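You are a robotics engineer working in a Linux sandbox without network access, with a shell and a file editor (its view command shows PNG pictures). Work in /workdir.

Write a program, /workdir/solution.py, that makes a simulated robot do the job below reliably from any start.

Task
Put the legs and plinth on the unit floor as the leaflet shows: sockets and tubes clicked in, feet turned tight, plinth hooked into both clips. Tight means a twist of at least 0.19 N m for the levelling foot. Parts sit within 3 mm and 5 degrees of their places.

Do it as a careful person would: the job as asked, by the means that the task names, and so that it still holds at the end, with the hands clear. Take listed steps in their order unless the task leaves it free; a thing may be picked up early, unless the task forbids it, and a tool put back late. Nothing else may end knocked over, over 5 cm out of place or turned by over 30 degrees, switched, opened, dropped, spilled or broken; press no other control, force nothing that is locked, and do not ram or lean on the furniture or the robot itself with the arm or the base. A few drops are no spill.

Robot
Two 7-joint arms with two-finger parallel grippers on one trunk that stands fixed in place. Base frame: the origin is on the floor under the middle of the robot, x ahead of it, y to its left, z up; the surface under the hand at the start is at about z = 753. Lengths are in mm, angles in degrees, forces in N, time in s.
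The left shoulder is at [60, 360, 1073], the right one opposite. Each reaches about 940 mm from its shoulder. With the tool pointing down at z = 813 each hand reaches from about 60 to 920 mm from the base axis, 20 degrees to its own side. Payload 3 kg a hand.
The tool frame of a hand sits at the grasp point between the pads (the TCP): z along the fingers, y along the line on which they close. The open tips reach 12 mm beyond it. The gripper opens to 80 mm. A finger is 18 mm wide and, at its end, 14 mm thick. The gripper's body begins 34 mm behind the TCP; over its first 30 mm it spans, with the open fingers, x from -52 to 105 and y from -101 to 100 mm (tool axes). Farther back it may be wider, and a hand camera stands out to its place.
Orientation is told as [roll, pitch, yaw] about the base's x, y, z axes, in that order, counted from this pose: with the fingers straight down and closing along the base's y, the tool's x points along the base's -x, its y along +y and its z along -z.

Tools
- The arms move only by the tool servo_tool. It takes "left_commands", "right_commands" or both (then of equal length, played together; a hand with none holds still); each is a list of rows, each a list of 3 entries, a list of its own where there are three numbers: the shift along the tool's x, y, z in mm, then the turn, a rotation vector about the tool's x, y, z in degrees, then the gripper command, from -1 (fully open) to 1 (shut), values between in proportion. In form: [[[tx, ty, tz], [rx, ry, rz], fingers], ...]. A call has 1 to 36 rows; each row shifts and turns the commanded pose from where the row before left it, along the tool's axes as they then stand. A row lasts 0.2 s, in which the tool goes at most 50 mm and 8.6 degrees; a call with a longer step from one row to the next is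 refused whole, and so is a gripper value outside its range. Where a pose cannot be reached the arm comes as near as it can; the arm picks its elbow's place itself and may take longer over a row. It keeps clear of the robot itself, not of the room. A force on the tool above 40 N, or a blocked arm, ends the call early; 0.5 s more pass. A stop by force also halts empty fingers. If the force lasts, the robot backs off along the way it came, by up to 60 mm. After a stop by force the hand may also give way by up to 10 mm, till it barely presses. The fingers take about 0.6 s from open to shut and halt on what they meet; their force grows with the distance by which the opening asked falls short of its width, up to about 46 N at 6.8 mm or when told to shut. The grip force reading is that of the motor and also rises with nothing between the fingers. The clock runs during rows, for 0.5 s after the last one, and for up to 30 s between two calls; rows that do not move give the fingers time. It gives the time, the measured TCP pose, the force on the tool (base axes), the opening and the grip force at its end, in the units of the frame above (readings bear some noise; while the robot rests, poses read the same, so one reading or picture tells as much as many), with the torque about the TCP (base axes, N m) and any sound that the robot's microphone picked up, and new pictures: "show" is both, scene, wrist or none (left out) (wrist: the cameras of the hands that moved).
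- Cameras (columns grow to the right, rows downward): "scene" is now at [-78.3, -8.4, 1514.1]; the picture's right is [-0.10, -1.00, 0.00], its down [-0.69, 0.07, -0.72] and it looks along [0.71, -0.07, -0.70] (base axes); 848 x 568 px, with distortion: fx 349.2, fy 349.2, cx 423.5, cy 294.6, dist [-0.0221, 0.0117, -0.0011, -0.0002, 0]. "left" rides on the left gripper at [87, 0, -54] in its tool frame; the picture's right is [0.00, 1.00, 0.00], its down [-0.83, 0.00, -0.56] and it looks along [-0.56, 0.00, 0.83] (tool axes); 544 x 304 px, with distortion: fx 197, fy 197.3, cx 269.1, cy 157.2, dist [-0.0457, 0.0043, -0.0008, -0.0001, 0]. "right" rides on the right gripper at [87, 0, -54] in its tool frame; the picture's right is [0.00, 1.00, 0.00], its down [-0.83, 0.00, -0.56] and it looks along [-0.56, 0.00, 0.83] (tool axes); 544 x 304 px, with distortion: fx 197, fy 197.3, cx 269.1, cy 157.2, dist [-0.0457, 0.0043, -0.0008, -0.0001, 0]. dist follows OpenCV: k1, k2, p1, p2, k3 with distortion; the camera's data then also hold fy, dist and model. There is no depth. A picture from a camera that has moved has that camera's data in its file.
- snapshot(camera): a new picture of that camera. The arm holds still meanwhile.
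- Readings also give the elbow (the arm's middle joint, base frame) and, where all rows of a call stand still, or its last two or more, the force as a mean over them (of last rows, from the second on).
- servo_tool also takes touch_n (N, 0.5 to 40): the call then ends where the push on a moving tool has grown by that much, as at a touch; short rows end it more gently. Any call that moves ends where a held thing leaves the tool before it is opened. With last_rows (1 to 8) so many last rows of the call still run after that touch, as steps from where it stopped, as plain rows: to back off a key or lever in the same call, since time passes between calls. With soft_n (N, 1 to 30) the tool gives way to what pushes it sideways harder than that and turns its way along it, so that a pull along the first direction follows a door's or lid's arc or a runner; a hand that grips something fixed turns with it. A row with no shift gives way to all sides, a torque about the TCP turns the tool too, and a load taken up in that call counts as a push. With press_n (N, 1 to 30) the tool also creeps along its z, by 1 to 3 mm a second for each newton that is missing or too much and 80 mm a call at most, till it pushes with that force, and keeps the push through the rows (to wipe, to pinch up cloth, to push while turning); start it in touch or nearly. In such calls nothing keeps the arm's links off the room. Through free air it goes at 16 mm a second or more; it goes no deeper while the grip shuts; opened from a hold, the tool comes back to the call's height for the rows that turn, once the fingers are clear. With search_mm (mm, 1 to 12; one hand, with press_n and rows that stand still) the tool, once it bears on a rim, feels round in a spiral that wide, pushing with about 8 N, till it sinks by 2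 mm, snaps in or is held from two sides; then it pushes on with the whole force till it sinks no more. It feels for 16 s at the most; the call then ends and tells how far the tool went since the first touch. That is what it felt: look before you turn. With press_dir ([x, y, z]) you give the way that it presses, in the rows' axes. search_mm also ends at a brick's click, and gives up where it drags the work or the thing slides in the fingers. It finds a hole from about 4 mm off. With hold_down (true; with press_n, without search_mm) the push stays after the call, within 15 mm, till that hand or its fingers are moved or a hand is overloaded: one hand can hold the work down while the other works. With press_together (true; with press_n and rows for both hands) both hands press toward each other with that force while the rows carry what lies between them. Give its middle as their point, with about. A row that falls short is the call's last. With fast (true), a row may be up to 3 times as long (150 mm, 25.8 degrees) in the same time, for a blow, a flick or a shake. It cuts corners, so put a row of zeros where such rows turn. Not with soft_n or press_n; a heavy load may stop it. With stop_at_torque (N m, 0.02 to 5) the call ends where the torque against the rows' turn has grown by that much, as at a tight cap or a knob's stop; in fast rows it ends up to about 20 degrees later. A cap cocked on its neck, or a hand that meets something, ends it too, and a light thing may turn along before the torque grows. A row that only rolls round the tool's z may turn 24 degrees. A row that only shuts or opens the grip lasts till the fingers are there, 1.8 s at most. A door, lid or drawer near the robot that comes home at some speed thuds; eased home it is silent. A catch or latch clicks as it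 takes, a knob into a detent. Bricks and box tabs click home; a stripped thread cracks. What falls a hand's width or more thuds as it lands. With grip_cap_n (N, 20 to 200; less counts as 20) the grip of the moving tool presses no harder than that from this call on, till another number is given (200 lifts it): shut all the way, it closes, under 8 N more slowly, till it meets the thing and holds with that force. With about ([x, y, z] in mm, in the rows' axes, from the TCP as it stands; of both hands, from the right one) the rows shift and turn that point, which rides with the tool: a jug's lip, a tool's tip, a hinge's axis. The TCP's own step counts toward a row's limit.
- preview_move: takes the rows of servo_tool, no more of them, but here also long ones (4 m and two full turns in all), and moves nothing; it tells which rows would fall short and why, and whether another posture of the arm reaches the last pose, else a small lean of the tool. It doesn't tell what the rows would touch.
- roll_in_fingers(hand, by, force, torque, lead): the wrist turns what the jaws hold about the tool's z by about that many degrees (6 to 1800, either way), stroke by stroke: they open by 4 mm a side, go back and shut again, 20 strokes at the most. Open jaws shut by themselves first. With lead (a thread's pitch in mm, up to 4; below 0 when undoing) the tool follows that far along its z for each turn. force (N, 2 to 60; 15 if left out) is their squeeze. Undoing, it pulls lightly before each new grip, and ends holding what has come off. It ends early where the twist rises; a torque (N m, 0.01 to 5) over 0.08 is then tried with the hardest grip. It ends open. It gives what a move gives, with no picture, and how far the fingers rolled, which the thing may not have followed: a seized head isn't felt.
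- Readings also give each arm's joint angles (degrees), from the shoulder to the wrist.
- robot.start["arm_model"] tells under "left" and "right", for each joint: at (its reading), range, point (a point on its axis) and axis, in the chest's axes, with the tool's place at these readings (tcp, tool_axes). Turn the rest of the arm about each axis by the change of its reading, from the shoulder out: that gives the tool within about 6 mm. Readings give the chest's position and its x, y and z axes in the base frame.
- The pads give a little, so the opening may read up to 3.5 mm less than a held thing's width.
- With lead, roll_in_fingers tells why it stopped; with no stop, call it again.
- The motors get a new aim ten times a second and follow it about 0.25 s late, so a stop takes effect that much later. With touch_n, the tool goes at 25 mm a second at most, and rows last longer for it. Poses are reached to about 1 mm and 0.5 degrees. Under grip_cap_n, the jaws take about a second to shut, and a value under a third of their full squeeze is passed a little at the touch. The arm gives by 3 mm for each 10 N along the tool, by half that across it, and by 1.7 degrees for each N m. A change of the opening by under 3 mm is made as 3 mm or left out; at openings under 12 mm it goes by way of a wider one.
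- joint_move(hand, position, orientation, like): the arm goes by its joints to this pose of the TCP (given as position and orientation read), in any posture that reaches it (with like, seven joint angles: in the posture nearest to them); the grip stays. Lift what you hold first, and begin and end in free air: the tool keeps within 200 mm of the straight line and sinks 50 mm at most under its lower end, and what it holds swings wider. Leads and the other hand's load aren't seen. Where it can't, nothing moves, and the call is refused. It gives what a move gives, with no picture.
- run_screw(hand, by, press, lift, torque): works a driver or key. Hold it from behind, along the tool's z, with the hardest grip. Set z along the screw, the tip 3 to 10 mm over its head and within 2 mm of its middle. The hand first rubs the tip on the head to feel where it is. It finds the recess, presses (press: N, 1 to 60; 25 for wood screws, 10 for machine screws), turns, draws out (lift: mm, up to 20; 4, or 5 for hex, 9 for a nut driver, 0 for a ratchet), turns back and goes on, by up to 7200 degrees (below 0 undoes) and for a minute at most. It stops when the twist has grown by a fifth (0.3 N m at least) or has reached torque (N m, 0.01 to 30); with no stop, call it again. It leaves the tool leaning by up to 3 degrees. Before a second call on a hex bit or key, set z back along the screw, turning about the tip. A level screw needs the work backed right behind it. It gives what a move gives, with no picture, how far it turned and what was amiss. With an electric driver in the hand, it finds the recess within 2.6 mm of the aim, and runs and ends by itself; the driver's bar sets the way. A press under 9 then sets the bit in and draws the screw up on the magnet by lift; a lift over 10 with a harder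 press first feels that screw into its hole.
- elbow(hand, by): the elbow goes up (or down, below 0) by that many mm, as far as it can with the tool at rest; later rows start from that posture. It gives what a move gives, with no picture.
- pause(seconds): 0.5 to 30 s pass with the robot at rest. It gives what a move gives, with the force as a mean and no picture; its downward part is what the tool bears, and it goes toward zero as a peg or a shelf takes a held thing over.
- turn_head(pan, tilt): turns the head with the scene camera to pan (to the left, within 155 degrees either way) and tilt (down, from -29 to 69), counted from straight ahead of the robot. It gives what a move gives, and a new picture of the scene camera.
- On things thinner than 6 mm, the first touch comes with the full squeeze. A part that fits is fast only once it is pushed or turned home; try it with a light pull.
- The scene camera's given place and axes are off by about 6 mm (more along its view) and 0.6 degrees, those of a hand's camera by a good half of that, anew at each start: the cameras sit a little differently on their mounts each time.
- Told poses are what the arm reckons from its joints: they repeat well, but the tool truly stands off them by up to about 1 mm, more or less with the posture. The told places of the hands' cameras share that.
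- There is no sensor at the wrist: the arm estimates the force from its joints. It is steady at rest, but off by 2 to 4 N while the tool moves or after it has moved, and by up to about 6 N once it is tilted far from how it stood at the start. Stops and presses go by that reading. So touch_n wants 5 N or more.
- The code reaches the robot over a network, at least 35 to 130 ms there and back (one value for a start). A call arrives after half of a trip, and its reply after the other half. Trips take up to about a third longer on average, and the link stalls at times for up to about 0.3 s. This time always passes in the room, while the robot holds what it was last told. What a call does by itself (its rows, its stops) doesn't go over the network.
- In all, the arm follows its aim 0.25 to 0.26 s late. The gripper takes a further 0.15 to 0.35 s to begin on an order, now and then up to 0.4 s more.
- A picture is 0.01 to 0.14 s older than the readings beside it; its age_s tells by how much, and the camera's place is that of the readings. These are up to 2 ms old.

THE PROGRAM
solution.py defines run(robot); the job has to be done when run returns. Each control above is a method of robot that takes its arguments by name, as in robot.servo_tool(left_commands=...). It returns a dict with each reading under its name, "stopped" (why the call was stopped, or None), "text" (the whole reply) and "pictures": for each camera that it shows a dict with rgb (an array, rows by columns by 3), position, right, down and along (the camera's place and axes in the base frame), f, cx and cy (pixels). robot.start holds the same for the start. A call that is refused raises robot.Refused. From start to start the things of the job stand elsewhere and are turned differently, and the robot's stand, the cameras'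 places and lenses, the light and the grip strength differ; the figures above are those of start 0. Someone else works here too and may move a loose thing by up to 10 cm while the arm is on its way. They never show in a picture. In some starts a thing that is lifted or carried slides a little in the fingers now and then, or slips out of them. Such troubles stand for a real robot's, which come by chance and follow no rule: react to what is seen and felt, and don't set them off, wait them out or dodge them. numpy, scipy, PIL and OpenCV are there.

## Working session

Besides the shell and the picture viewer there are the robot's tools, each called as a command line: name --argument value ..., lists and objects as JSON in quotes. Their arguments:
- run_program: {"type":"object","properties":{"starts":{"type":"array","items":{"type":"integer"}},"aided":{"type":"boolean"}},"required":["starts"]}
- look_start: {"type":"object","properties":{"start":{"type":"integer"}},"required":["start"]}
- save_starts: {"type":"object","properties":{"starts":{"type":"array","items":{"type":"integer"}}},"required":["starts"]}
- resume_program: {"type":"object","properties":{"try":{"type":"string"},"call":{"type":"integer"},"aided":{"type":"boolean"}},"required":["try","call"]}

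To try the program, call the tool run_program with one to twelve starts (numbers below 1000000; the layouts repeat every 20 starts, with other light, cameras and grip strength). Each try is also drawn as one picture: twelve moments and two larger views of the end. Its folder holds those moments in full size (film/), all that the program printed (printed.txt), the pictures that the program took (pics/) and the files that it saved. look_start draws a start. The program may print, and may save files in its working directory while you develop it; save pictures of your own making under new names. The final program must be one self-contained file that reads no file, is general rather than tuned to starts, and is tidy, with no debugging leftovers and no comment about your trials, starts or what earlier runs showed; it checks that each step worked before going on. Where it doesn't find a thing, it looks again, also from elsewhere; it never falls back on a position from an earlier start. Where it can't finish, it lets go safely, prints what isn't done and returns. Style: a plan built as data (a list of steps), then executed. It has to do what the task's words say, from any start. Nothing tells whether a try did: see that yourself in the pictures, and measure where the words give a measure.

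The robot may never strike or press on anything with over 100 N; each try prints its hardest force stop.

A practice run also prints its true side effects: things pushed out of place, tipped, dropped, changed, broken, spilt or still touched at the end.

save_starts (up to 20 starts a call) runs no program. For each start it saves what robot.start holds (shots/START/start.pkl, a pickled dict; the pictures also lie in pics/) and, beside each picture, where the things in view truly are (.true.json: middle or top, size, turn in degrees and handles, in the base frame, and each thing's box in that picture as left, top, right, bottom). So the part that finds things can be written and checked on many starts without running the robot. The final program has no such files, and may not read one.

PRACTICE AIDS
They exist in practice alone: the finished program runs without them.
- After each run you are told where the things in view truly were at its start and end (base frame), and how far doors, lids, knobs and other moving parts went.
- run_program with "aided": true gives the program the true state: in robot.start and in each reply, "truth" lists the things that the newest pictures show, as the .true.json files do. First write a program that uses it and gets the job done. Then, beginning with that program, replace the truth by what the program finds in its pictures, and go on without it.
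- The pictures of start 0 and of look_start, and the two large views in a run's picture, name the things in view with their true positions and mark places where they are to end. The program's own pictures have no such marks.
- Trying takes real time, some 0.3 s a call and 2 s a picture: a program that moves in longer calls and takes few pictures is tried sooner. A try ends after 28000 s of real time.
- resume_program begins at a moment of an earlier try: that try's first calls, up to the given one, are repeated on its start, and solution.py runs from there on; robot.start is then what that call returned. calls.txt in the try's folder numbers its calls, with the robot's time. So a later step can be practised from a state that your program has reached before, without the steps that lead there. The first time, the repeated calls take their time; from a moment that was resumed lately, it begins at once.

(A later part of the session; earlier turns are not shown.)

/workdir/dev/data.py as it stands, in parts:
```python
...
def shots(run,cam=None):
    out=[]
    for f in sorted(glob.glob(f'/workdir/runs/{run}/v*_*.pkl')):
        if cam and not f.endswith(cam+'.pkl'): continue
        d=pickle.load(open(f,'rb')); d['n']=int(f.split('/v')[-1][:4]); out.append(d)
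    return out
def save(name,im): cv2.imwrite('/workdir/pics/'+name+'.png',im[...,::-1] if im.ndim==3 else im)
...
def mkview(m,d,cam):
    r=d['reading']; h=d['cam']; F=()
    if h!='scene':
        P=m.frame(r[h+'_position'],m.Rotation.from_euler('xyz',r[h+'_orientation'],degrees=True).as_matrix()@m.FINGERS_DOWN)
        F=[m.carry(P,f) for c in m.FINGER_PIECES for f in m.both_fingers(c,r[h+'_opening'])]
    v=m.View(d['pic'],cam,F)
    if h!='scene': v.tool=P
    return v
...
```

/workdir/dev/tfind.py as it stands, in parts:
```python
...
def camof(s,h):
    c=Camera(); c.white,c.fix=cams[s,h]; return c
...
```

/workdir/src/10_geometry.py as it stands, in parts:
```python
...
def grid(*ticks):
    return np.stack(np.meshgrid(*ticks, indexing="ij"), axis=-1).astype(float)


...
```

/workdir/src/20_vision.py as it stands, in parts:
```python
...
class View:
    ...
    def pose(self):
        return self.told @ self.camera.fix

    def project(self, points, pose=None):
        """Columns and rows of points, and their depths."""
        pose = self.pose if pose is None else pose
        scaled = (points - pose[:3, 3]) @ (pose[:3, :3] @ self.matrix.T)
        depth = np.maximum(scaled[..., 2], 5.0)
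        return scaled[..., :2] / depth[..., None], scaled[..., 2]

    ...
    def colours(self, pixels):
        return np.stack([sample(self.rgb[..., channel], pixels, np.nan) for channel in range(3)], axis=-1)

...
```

View /workdir/pics/m1.png

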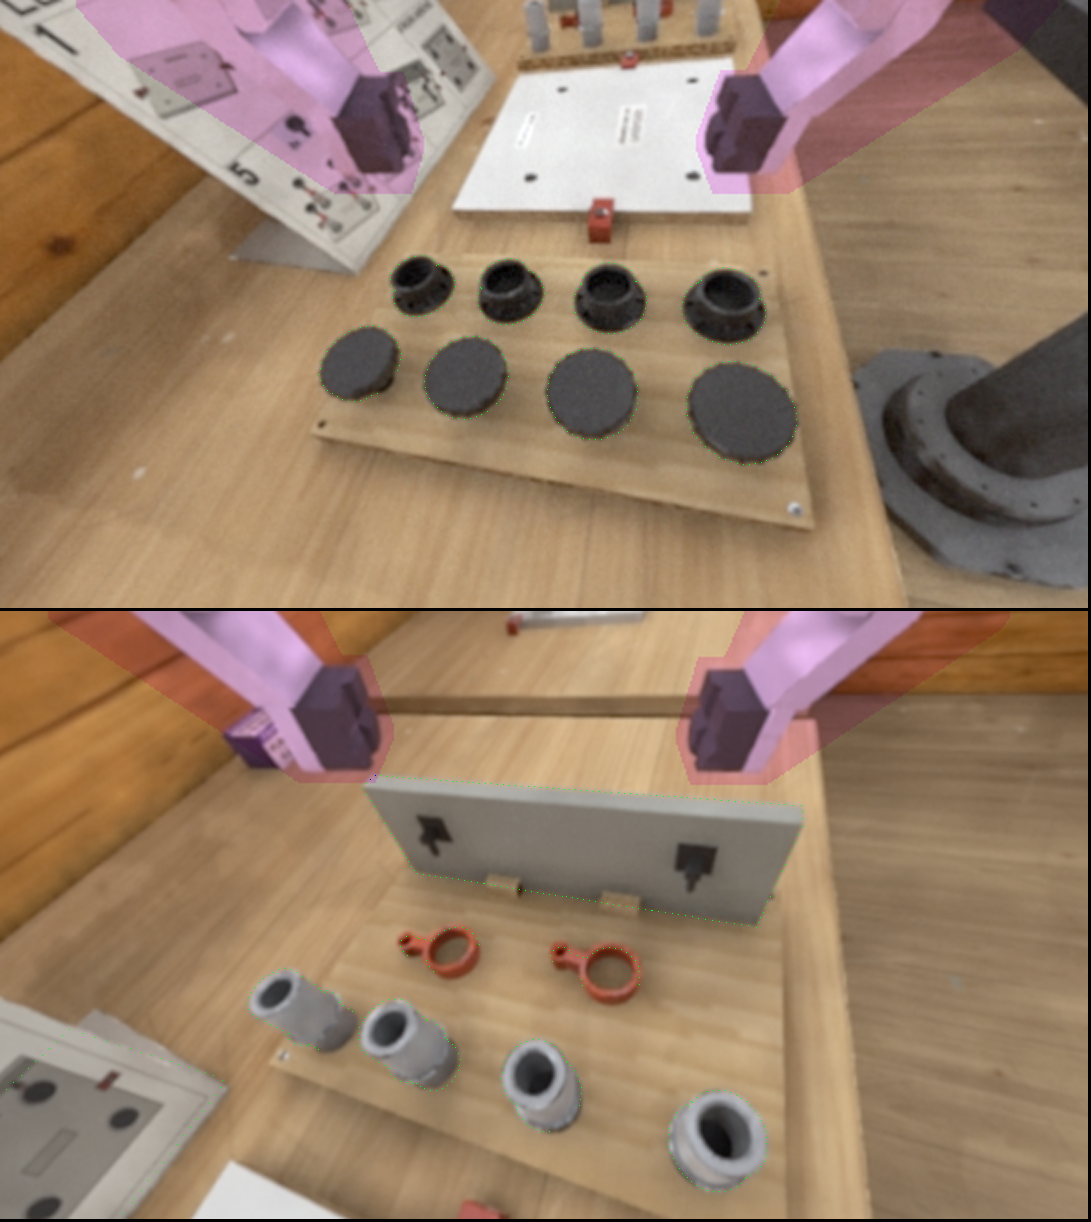

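```bash
cd /workdir && grep -n "PICK f0" -A75 runs/012_start0/log.txt | cut -c1-250 | sed -n 8,76p
```

```text
200-  291.5 r1  p=[600.1,292.1,793.0] o=[-0.4,-22.0,50.9] F=[-2.8,-0.5,0.5] Mz=0.15 op=53.3 q4=54.1 q7=8.9 
201-  292.5 r2  p=[600.2,292.2,831.0] o=[0.3,-22.2,50.2] F=[-2.5,-1.8,0.0] Mz=0.04 op=53.3 q4=57.8 q7=9.3 
202-TRUE f0_up ([600.0, 292.0, 807.0], -91.0, 1) tcp [600.2 292.2 831. ]
203-  296.4 r15  p=[791.2,-159.2,903.4] o=[-0.3,-22.1,15.4] F=[-2.2,-0.6,0.5] Mz=0.11 op=53.3 q4=94.0 q7=8.9 
204-TRUE f0_over ([791.0, -159.0, 879.0], -126.0, 0) tcp [ 791.2 -159.2  903.4]
205-  297.5 r2  p=[791.8,-157.3,890.6] o=[0.4,-21.8,15.2] F=[-1.6,-1.5,-0.1] Mz=0.19 op=53.3 q4=93.4 q7=8.6 
206-  298.5 r2  p=[792.6,-158.0,890.5] o=[-0.3,-22.1,15.9] F=[-3.3,-1.0,0.3] Mz=0.14 op=53.3 q4=93.5 q7=8.5 
207-  299.5 r2  p=[791.4,-157.9,891.7] o=[-0.3,-22.1,15.4] F=[-3.0,-0.5,-0.2] Mz=0.17 op=53.3 q4=93.8 q7=9.2 
208-  300.6 r2  p=[792.5,-157.8,890.3] o=[0.4,-21.8,15.2] F=[-3.4,0.0,-0.9] Mz=0.13 op=53.3 q4=93.3 q7=8.5 
209-  318.9 r3 {'press_n': 8,'search_mm': 4} p=[790.5,-160.1,871.6] o=[0.5,-22.3,16.8] F=[-3.9,-0.7,8.6] Mz=0.06 op=53.3 q4=94.0 q7=6.4 ['the right tool went since the first touch: [-2.2,-1.5,0.5]']
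210-  320.4 r1  p=[790.5,-160.0,871.5] o=[0.5,-22.3,16.8] F=[-3.4,-1.3,0.2] Mz=0.08 op=72.2 q4=94.0 q7=6.4 
211-TRUE f0_in ([791.0, -160.0, 848.0], -125.0, 1) tcp [ 790.5 -160.   871.5]
212-  321.9 r4  p=[791.3,-159.1,865.6] o=[-0.1,0.5,15.3] F=[-3.2,-0.1,-1.3] Mz=0.07 op=72.2 q4=68.5 q7=4.7 
213-  324.3 r9  p=[790.9,-158.4,865.9] o=[0.2,-0.4,-147.2] F=[-3.1,-0.3,0.7] Mz=0.02 op=72.2 q4=67.3 q7=-181.3 
214-  325.3 r2  p=[792.3,-158.4,870.8] o=[-0.2,-0.1,-147.9] F=[-1.9,-1.7,-2.1] Mz=0.04 op=72.2 q4=67.1 q7=-181.0 
215-  327.0 r1  p=[792.2,-158.3,870.8] o=[-0.2,-0.1,-147.9] F=[-2.5,-1.4,-2.3] Mz=0.03 op=53.6 q4=67.1 q7=-181.0 
216-  331.0 r13 {'press_n': 12} p=[792.8,-158.1,868.1] o=[-0.4,-0.1,-68.0] F=[-6.9,-1.6,10.7] Mz=0.02 op=53.6 q4=67.9 q7=80.5 
217-  332.6 r1  p=[792.6,-158.1,868.1] o=[-0.3,-0.1,-68.0] F=[-3.0,-0.1,-0.9] Mz=0.0 op=71.6 q4=68.2 q7=80.5 
218-  335.8 r13  p=[792.6,-158.3,861.4] o=[-0.2,0.2,-147.1] F=[-1.5,-1.2,1.2] Mz=-0.05 op=71.6 q4=67.5 q7=-182.5 
219-  336.8 r2  p=[791.4,-157.6,868.6] o=[0.2,-0.2,-147.9] F=[-3.2,-0.7,-1.2] Mz=0.0 op=71.6 q4=67.5 q7=-181.5 
220-  337.8 r2  p=[792.4,-159.1,868.6] o=[-0.2,0.1,-147.9] F=[-2.9,0.3,0.7] Mz=0.12 op=71.6 q4=67.6 q7=-181.8 
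221-  338.8 r2  p=[792.6,-158.1,868.5] o=[-0.2,0.1,-147.4] F=[-3.5,0.1,-0.7] Mz=0.15 op=71.6 q4=67.4 q7=-182.3 
222-  340.3 r1  p=[792.5,-157.6,868.7] o=[0.2,-0.1,-147.4] F=[-1.2,-1.5,-1.4] Mz=0.03 op=53.0 q4=67.2 q7=-182.1 
223-  344.3 r13 {'press_n': 12} p=[792.5,-157.6,866.1] o=[-0.2,-0.3,-67.0] F=[-2.8,-1.6,11.4] Mz=0.09 op=53.0 q4=68.2 q7=78.8 
224-  345.9 r1  p=[792.4,-157.4,866.1] o=[-0.2,-0.3,-67.0] F=[-1.7,-0.1,1.2] Mz=0.1 op=71.9 q4=68.4 q7=78.8 
225-  349.1 r13  p=[791.8,-156.9,858.7] o=[0.1,0.1,-147.5] F=[-3.5,0.9,-0.1] Mz=-0.06 op=71.9 q4=67.7 q7=-182.3 
226-  350.1 r2  p=[792.8,-158.2,866.7] o=[-0.3,-0.3,-148.0] F=[-1.4,1.2,-0.8] Mz=0.0 op=71.9 q4=66.7 q7=-182.4 
227-  351.1 r2  p=[791.2,-158.3,865.7] o=[0.1,0.1,-147.5] F=[-3.2,-0.7,-0.3] Mz=0.04 op=71.9 q4=68.2 q7=-182.4 
228-  352.1 r2  p=[792.2,-158.3,866.9] o=[0.1,0.1,-147.5] F=[-4.4,-0.5,-0.2] Mz=0.02 op=71.9 q4=67.8 q7=-182.6 
229-  354.0 r1  p=[792.1,-158.2,866.9] o=[0.1,0.1,-147.5] F=[-4.2,-0.5,-0.2] Mz=0.0 op=53.6 q4=67.8 q7=-182.6 
230-  358.0 r13 {'press_n': 12} p=[792.7,-158.6,864.2] o=[0.1,-0.2,-67.4] F=[-6.2,0.1,9.7] Mz=0.11 op=53.6 q4=68.7 q7=78.3 
231-  359.7 r1  p=[792.7,-158.7,864.2] o=[0.0,-0.2,-67.4] F=[-3.7,0.9,-0.1] Mz=0.08 op=71.6 q4=68.8 q7=78.3 
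232-  363.0 r13  p=[792.3,-158.2,856.6] o=[0.2,0.2,-147.7] F=[-1.6,-2.0,0.5] Mz=-0.01 op=71.6 q4=67.9 q7=-182.4 
233-  364.0 r2  p=[792.2,-158.5,864.2] o=[-0.1,-0.2,-147.9] F=[-3.3,0.4,-1.0] Mz=-0.03 op=71.6 q4=67.2 q7=-182.6 
234-  365.9 r1  p=[792.2,-158.5,864.1] o=[-0.1,-0.2,-147.9] F=[-3.4,0.2,-1.5] Mz=-0.04 op=53.3 q4=67.3 q7=-182.6 
235-  369.9 r13 {'press_n': 12} p=[792.4,-158.1,861.4] o=[-0.1,-0.2,-67.9] F=[-4.7,-0.9,11.7] Mz=0.11 op=53.3 q4=68.5 q7=78.6 
236-  371.5 r1  p=[792.4,-158.2,861.4] o=[-0.2,-0.2,-67.9] F=[-2.5,0.4,1.1] Mz=0.07 op=72.2 q4=68.5 q7=78.5 
237-  374.7 r13  p=[791.5,-158.8,853.4] o=[-0.1,0.0,-146.8] F=[-1.0,-1.4,0.9] Mz=0.06 op=72.2 q4=67.9 q7=-183.5 
238-  375.7 r2  p=[792.4,-157.6,862.5] o=[-0.1,0.0,-148.0] F=[-2.9,-2.7,-0.1] Mz=0.04 op=72.2 q4=67.5 q7=-182.6 
239-  376.9 r2  p=[792.6,-158.0,862.0] o=[0.2,-0.2,-147.7] F=[-3.3,0.3,0.1] Mz=0.01 op=72.2 q4=67.3 q7=-182.8 
240-  378.8 r1  p=[792.5,-157.9,862.0] o=[0.2,-0.1,-147.7] F=[-3.3,0.1,0.0] Mz=0.0 op=53.3 q4=67.4 q7=-182.8 
241-  382.8 r12 {'press_n': 12} p=[792.3,-157.7,860.1] o=[0.1,-0.2,-57.6] F=[-5.2,-1.4,9.7] Mz=0.14 op=53.3 q4=68.9 q7=68.7 
242-TRUE f0_a ([792.0, -158.0, 835.0], -75.0, 0) tcp [ 792.3 -157.7  860.1]
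243-TRUE f0_a ([792.0, -158.0, 801.0], -79.0, 0) tcp [ 792.3 -157.7  860.1]
244-  384.6 r1  p=[792.3,-157.8,860.1] o=[0.1,-0.1,-57.6] F=[-2.9,0.0,-0.9] Mz=0.1 op=72.2 q4=68.9 q7=68.8 
245-  386.7 r7  p=[791.8,-157.6,852.7] o=[0.1,0.2,92.7] F=[-1.8,-0.9,-0.3] Mz=0.08 op=72.2 q4=68.5 q7=-70.5 
246-  388.4 r1  p=[791.7,-157.5,852.8] o=[0.1,0.2,92.6] F=[-2.2,-0.5,-0.1] Mz=0.09 op=53.9 q4=68.4 q7=-70.4 
247-  390.0 r5 {'press_n': 25} p=[792.2,-157.4,852.7] o=[0.3,0.1,92.6] F=[-12.3,-4.0,24.6] Mz=0.1 op=53.9 q4=67.6 q7=-70.6 
248-  390.8 r1 {'press_n': 25} p=[792.3,-157.4,852.6] o=[0.3,0.0,89.5] F=[-14.0,-5.0,26.0] Mz=0.1 op=53.9 q4=67.6 q7=-67.8 
249-  396.2 r20 {'press_n': 25,'stop_at_torque': 0.3} p=[792.7,-157.5,852.1] o=[0.0,-0.1,49.9] F=[-14.4,-5.5,24.0] Mz=0.3 op=53.9 q4=68.2 q7=-31.0 
250-TRUE f0_b ([793.0, -158.0, 835.0], -118.0, 0) tcp [ 792.7 -157.5  852.1]
251-TRUE f0_b ([792.0, -158.0, 801.0], -80.0, 0) tcp [ 792.7 -157.5  852.1]
252-TRUE f0_b ([805.0, -158.0, 808.0], -93.0, 0) tcp [ 792.7 -157.5  852.1]
253-  402.5 r20 {'press_n': 25,'stop_at_torque': 0.3} p=[793.7,-157.5,852.1] o=[-0.3,-0.5,21.4] F=[-7.3,-2.6,3.1] Mz=0.13 op=53.9 q4=68.9 q7=-4.4 ['stopped in row 15 (right hand): the torque grew by the amount asked; the commanded pose is now the mea
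254-TRUE f0_b ([793.0, -157.0, 835.0], -146.0, 1) tcp [ 793.7 -157.5  852.1]
255-TRUE f0_b ([793.0, -158.0, 802.0], -99.0, 1) tcp [ 793.7 -157.5  852.1]
256-TRUE f0_b ([804.0, -162.0, 808.0], -112.0, 1) tcp [ 793.7 -157.5  852.1]
257-  404.2 r1  p=[793.5,-157.5,852.0] o=[-0.4,-0.6,21.4] F=[-3.3,-1.4,-0.9] Mz=0.12 op=71.9 q4=69.2 q7=-4.4 
258-  405.2 r2  p=[794.1,-157.0,883.9] o=[-0.4,-0.6,21.4] F=[-2.1,0.1,0.2] Mz=-0.07 op=71.9 q4=69.0 q7=-4.4 
259-  409.7 r19  p=[419.5,-600.5,1019.9] o=[-0.1,-0.1,-33.7] F=[-2.8,-0.2,1.0] Mz=0.07 op=71.9 q4=144.3 q7=5.1 
260-PICK f3
261-  410.9 l1  p=[417.4,598.6,1019.8] o=[0.0,0.0,33.8] F=[-1.9,-1.0,-0.4] Mz=0.21 op=72.2 q4=144.7 q7=4.8 
262-  415.6 l19  p=[855.2,292.1,822.6] o=[0.3,0.0,-4.9] F=[-1.5,-1.9,-2.0] Mz=0.08 op=72.2 q4=43.9 q7=0.3 
263-TRUE f3_pre ([855.0, 292.0, 769.0], -90.0, 0) tcp [855.2 292.1 822.6]
264-  416.9 l2  p=[854.9,291.8,792.9] o=[-0.2,0.0,-4.9] F=[-1.8,-0.9,-0.9] Mz=0.14 op=72.2 q4=41.5 q7=0.0 
265-  418.6 l1  p=[855.0,291.9,793.1] o=[-0.2,0.0,-4.9] F=[-1.7,-0.9,-1.1] Mz=0.13 op=53.3 q4=41.5 q7=0.0 
266-  419.6 l2  p=[854.6,291.9,831.2] o=[-0.2,0.0,-4.9] F=[-0.3,-1.8,-0.1] Mz=0.05 op=53.3 q4=45.1 q7=0.0 
267-TRUE f3_up ([855.0, 292.0, 807.0], -90.0, 0) tcp [854.6 291.9 831.2]
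268-  422.5 l10  p=[792.4,37.4,901.4] o=[0.2,-0.1,-23.7] F=[-0.3,-0.6,-1.9] Mz=0.1 op=53.3 q4=42.5 q7=1.5 
```

```bash
cd /workdir/dev && cat > t1.py <<'E'
from tfind import *
def back(v,uv,z):
    uv=np.array([1088-uv[0],608-uv[1]])/2-.25; d=v.pose[:3,:3]@np.linalg.inv(v.matrix)@[*uv,1]; o=v.pose[:3,3]; return (o+d*(z-o[2])/d[2]).round()
L=mkview(m,shots('013_start7','left')[6],camof(7,'left')); R=mkview(m,shots('013_start7','right')[6],camof(7,'right'))
for uv in((310,433),(812,528),(778,262)): print(back(L,uv,758))
for uv in((270,1062-611),(780,1100-611),(405,870-611)): print(back(R,uv,758))
print('blocks',[back(R,uv,768) for uv in((487,878-611),(520,882-611),(600,895-611),(642,900-611))])
# top-down mosaic
ims=[]
for h,k in(('left',7),('left',2),('right',7)):
    v=mkview(m,shots('013_start7',h)[k],camof(7,h)); P=grid(np.arange(960,500,-1.),np.arange(380,-540,-1.),[758])[:,:,0]
    ims.append(np.nan_to_num(v.colours(v.project(P)[0])))
im=np.hstack([ims[0][:,:250],ims[1][:,250:620],ims[2][:,620:]]).astype(np.uint8)
im=cv2.resize(im,None,fx=1.5,fy=1.5); save('m1',im)
E
python3 t1.py
```

```text
[895. 338. 758.]
[562. 338. 758.]
[556. 148. 758.]
[ 889. -264.  758.]
[ 561. -336.  758.]
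[ 888. -452.  758.]
blocks [array([ 794., -451.,  768.]), array([ 763., -452.,  768.]), array([ 693., -452.,  768.]), array([ 660., -453.,  768.])]
```

View /workdir/pics/m1.png

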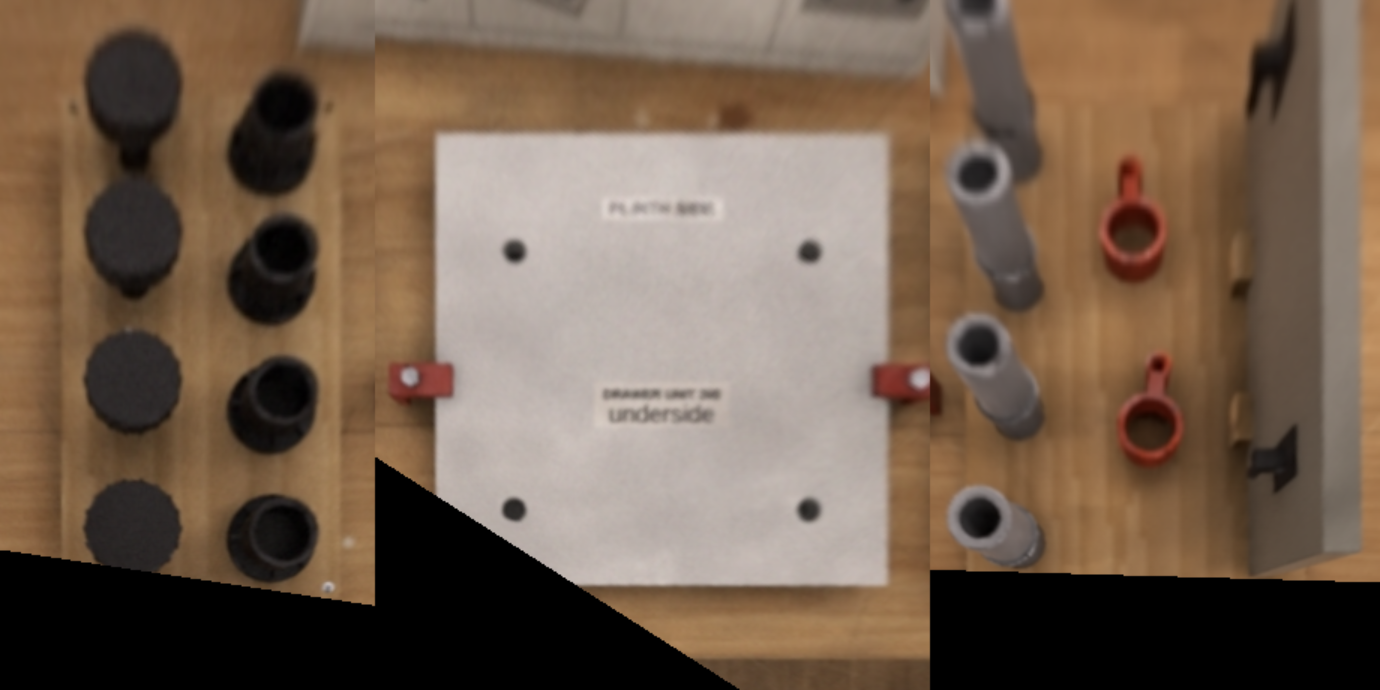

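```bash
cd /workdir && grep -h "fall short" runs/013_start12/log.txt | cut -c1-1200; grep -h "press_n': 30" runs/012_start0/log.txt runs/012_start3/log.txt | cut -c1-260 | head -24; grep -n "PICK board" -A22 runs/012_start0/log.txt | cut -c1-220 | tail -14
```

```text
{'stopped': None, 'text': 'right hand would fall short: row 23, 24, 25, 26, 27, 28 (row 23: the arm is stretched; short by 24.0 mm and 7.0 degrees; no clear posture reaches the last pose from here)', 'right hand would fall short': 'row 23, 24, 25, 26, 27, 28 (row 23: the arm is stretched; short by 24.0 mm and 7.0 degrees; no clear posture reaches the last pose from here)', 'truth': [{'name': 'plinth clip', 'centre': [688.0, -375.0, 766.0], 'size': [41.0, 66.0, 16.0], 'yaw': -88.0, 'tilt': 0, 'foot_top_z': [758.0, 774.0]}, {'name': 'plinth clip', 'centre': [836.0, -392.0, 766.0], 'size': [41.0, 66.0, 16.0], 'yaw': -96.0, 'tilt': 0, 'foot_top_z': [758.0, 774.0]}, {'name': 'plinth board', 'centre': [725.0, -451.0, 807.0], 'size': [298.0, 33.0, 98.0], 'yaw': -180.0, 'tilt': 0, 'foot_top_z': [758.0, 856.0]}, {'name': 'leg socket', 'centre': [635.0, 127.0, 760.0], 'size': [58.0, 58.0, 38.0], 'yaw': -92.0, 'tilt': 29, 'foot_top_z': [725.0, 794.0]}, {'name': 'leg tube', 'centre': [750.0, -157.0, 777.0], 'size': [38.0, 38.0, 74.0], 'yaw': 66.0, 'tilt': 85, 'foot_top_z': [750.0, 804.0]}, {'name': 'levelling foot', 'centre': [600.0, 292.0, 769.0], 'size': [55.0, 55.0, 53.0], 'yaw': -90.0, 'ti
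  27.6 r3 {'press_n': 30,'search_mm': 4} p=[791.3,-159.2,784.6] o=[1.1,-11.0,15.6] F=[-4.4,0.1,0.8] Mz=0.12 op=40.0 q4=81.0 q7=2.5 ['the right tool went since the first touch: [-0.7,-0.9,-8.2]','heard: snap','stopped in row 3 (right hand): it sank and bears ag
  54.8 l3 {'press_n': 30,'search_mm': 4} p=[620.8,-158.5,783.9] o=[0.0,-9.5,-42.7] F=[0.0,0.0,-0.3] Mz=0.08 op=40.0 q4=77.3 q7=6.0 ['the left tool went since the first touch: [-0.1,-0.2,-8.4]','heard: snap','stopped in row 3 (left hand): it sank and bears agai
  76.0 l3 {'press_n': 30,'search_mm': 4} p=[619.8,38.0,783.8] o=[0.1,-9.8,-29.8] F=[-0.3,-0.2,1.3] Mz=0.06 op=40.0 q4=111.4 q7=6.5 ['the left tool went since the first touch: [-0.1,0.1,-8.7]','heard: snap','stopped in row 3 (left hand): it sank and bears again
  92.9 l3 {'press_n': 30,'search_mm': 4} p=[792.8,38.0,784.5] o=[0.0,-15.4,-23.9] F=[-5.6,0.6,2.4] Mz=-0.02 op=40.0 q4=69.5 q7=2.8 ['the left tool went since the first touch: [0.3,-0.3,-7.6]','heard: snap','stopped in row 3 (left hand): it sank and bears again
  132.1 r3 {'press_n': 30,'search_mm': 4} p=[793.5,37.3,826.2] o=[0.7,-18.4,29.9] F=[-4.3,3.5,7.1] Mz=0.05 op=31.6 q4=59.6 q7=1.1 ['the right tool went since the first touch: [1.0,-0.4,-1.3]']
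  133.7 r5 {'press_n': 30} p=[793.4,37.7,825.2] o=[0.3,-18.6,30.0] F=[-14.4,0.5,29.6] Mz=0.06 op=31.6 q4=59.5 q7=1.3 ['heard: snap']
  154.6 r3 {'press_n': 30,'search_mm': 4} p=[619.4,38.1,825.4] o=[-0.1,0.0,35.2] F=[-3.4,-2.1,0.5] Mz=0.08 op=31.9 q4=93.8 q7=6.1 ['the right tool went since the first touch: [-0.1,-0.1,-16.8]','heard: snap','stopped in row 3 (right hand): it sank and bears ag
  175.8 r3 {'press_n': 30,'search_mm': 4} p=[790.1,-158.5,825.1] o=[-0.2,-10.9,16.1] F=[0.1,-1.7,0.8] Mz=0.02 op=31.9 q4=83.2 q7=2.1 ['the right tool went since the first touch: [-2.5,-0.2,-1.5]','heard: snap','stopped in row 3 (right hand): it sank and bears 
  198.8 r3 {'press_n': 30,'search_mm': 4} p=[619.9,-159.7,825.7] o=[1.6,-10.9,20.4] F=[-4.0,2.8,-0.2] Mz=0.05 op=31.9 q4=125.0 q7=1.5 ['the right tool went since the first touch: [-0.2,-1.7,-1.3]','heard: snap','stopped in row 3 (right hand): it sank and bears
  24.9 r3 {'press_n': 30,'search_mm': 4} p=[792.2,-157.5,788.8] o=[-0.3,-11.5,15.7] F=[-6.7,-1.9,1.0] Mz=0.22 op=39.8 q4=81.2 q7=4.7 ['the right tool went since the first touch: [-0.2,0.3,-8.3]','heard: snap','stopped in row 3 (right hand): it sank and bears a
  55.1 l3 {'press_n': 30,'search_mm': 4} p=[620.0,-158.4,783.4] o=[0.0,-9.7,-42.5] F=[0.0,0.8,0.1] Mz=0.05 op=39.8 q4=77.8 q7=6.7 ['the left tool went since the first touch: [0.0,0.0,-8.0]','heard: snap','stopped in row 3 (left hand): it sank and bears again,o
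  76.3 l3 {'press_n': 30,'search_mm': 4} p=[619.6,37.9,783.7] o=[-0.2,-10.0,-30.1] F=[-0.1,-1.5,-1.0] Mz=0.09 op=40.1 q4=111.6 q7=6.4 ['the left tool went since the first touch: [-0.2,0.2,-8.2]','heard: snap','stopped in row 3 (left hand): it sank and bears ag
  93.4 l3 {'press_n': 30,'search_mm': 4} p=[792.9,37.2,784.8] o=[-0.2,-15.4,-23.6] F=[-5.9,0.6,3.6] Mz=0.09 op=40.1 q4=69.4 q7=3.4 ['the left tool went since the first touch: [0.3,-0.1,-8.0]','heard: snap','stopped in row 3 (left hand): it sank and bears again
  132.5 r3 {'press_n': 30,'search_mm': 4} p=[793.6,37.9,826.6] o=[0.2,-18.9,28.5] F=[2.4,3.9,4.4] Mz=0.09 op=31.7 q4=60.4 q7=3.8 ['the right tool went since the first touch: [0.4,-0.3,-1.3]']
  134.1 r5 {'press_n': 30} p=[793.1,38.7,825.3] o=[-0.1,-19.1,28.6] F=[-12.3,-2.9,29.7] Mz=0.14 op=31.7 q4=60.0 q7=4.0 ['heard: snap']
  157.3 r3 {'press_n': 30,'search_mm': 4} p=[618.3,36.9,825.0] o=[0.0,-0.9,35.8] F=[-0.5,-0.1,0.7] Mz=0.07 op=31.7 q4=95.2 q7=6.0 ['the right tool went since the first touch: [-1.8,-0.8,-0.9]','heard: snap','stopped in row 3 (right hand): it sank and bears aga
  187.5 r3 {'press_n': 30,'search_mm': 4} p=[793.0,-157.9,825.9] o=[0.2,-10.9,17.7] F=[1.7,-1.4,7.8] Mz=0.12 op=31.7 q4=82.0 q7=0.3 ['the right tool went since the first touch: [0.2,-0.3,-0.8]']
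  189.0 r5 {'press_n': 30} p=[792.6,-157.6,824.6] o=[0.0,-11.0,17.7] F=[-8.4,-3.6,30.2] Mz=0.2 op=31.7 q4=81.9 q7=0.4 ['heard: snap']
  206.9 r3 {'press_n': 30,'search_mm': 4} p=[619.4,-158.2,825.1] o=[0.0,-9.8,20.2] F=[-1.1,-2.2,0.5] Mz=0.01 op=31.9 q4=124.3 q7=4.7 ['the right tool went since the first touch: [-0.8,-0.2,-17.1]','heard: snap','stopped in row 3 (right hand): it sank and bears
444-  760.4 r1  p=[654.5,-459.6,848.2] o=[0.1,-29.9,0.0] F=[-1.7,-0.7,0.4] Mz=0.03 op=16.1 q4=128.1 q7=-60.0 
445-  761.6 r2  p=[654.2,-459.5,885.8] o=[0.1,-29.5,-0.1] F=[-3.3,0.9,-5.7] Mz=0.15 op=16.1 q4=130.2 q7=-53.5 
446-TRUE board_up ([724.0, -451.0, 843.0], 180.0, 1) tcp [ 654.2 -459.5  885.8]
447-spare 4.477174118429957 -83.73717368077621
448-  766.3 r19  p=[852.0,-130.3,923.5] o=[-0.8,-29.5,90.3] F=[-3.8,0.9,-2.6] Mz=-0.06 op=16.1 q4=42.2 q7=-86.5 
449-  767.5 r3  p=[851.3,-129.8,866.1] o=[0.1,-30.4,89.9] F=[-2.1,-0.4,-4.8] Mz=0.01 op=16.1 q4=40.2 q7=-88.3 
450-TRUE b_over ([843.0, -59.0, 825.0], -90.0, 0) tcp [ 851.3 -129.8  866.1]
451-  769.6 r6 {'touch_n': 6} p=[850.9,-130.0,848.4] o=[0.1,-30.4,89.9] F=[-3.4,-0.6,-1.2] Mz=-0.12 op=16.1 q4=38.8 q7=-88.8 ['stopped in row 6 (right hand): the force on the tool changed by as much as was asked; the com
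452-TRUE b_in ([842.0, -59.0, 807.0], -90.0, 0) tcp [ 850.9 -130.   848.4]
453-  771.1 r4 {'press_n': 12} p=[851.2,-129.9,848.3] o=[0.1,-30.5,90.0] F=[-6.1,-1.4,8.8] Mz=-0.13 op=16.1 q4=37.7 q7=-88.7 
454-TRUE b_in2 ([843.0, -59.0, 807.0], -90.0, 0) tcp [ 851.2 -129.9  848.3]
455-  772.8 r1  p=[852.3,-130.4,853.1] o=[0.1,-30.4,89.9] F=[4.9,1.0,2.5] Mz=-0.03 op=39.1 q4=37.5 q7=-88.4 
456-  774.0 r2  p=[849.9,-129.3,886.5] o=[0.2,-29.9,89.8] F=[-1.2,-0.6,-0.4] Mz=-0.02 op=40.0 q4=41.9 q7=-87.3 
457-TRUE b_done ([843.0, -59.0, 807.0], -90.0, 0) tcp [ 849.9 -129.3  886.5]
```

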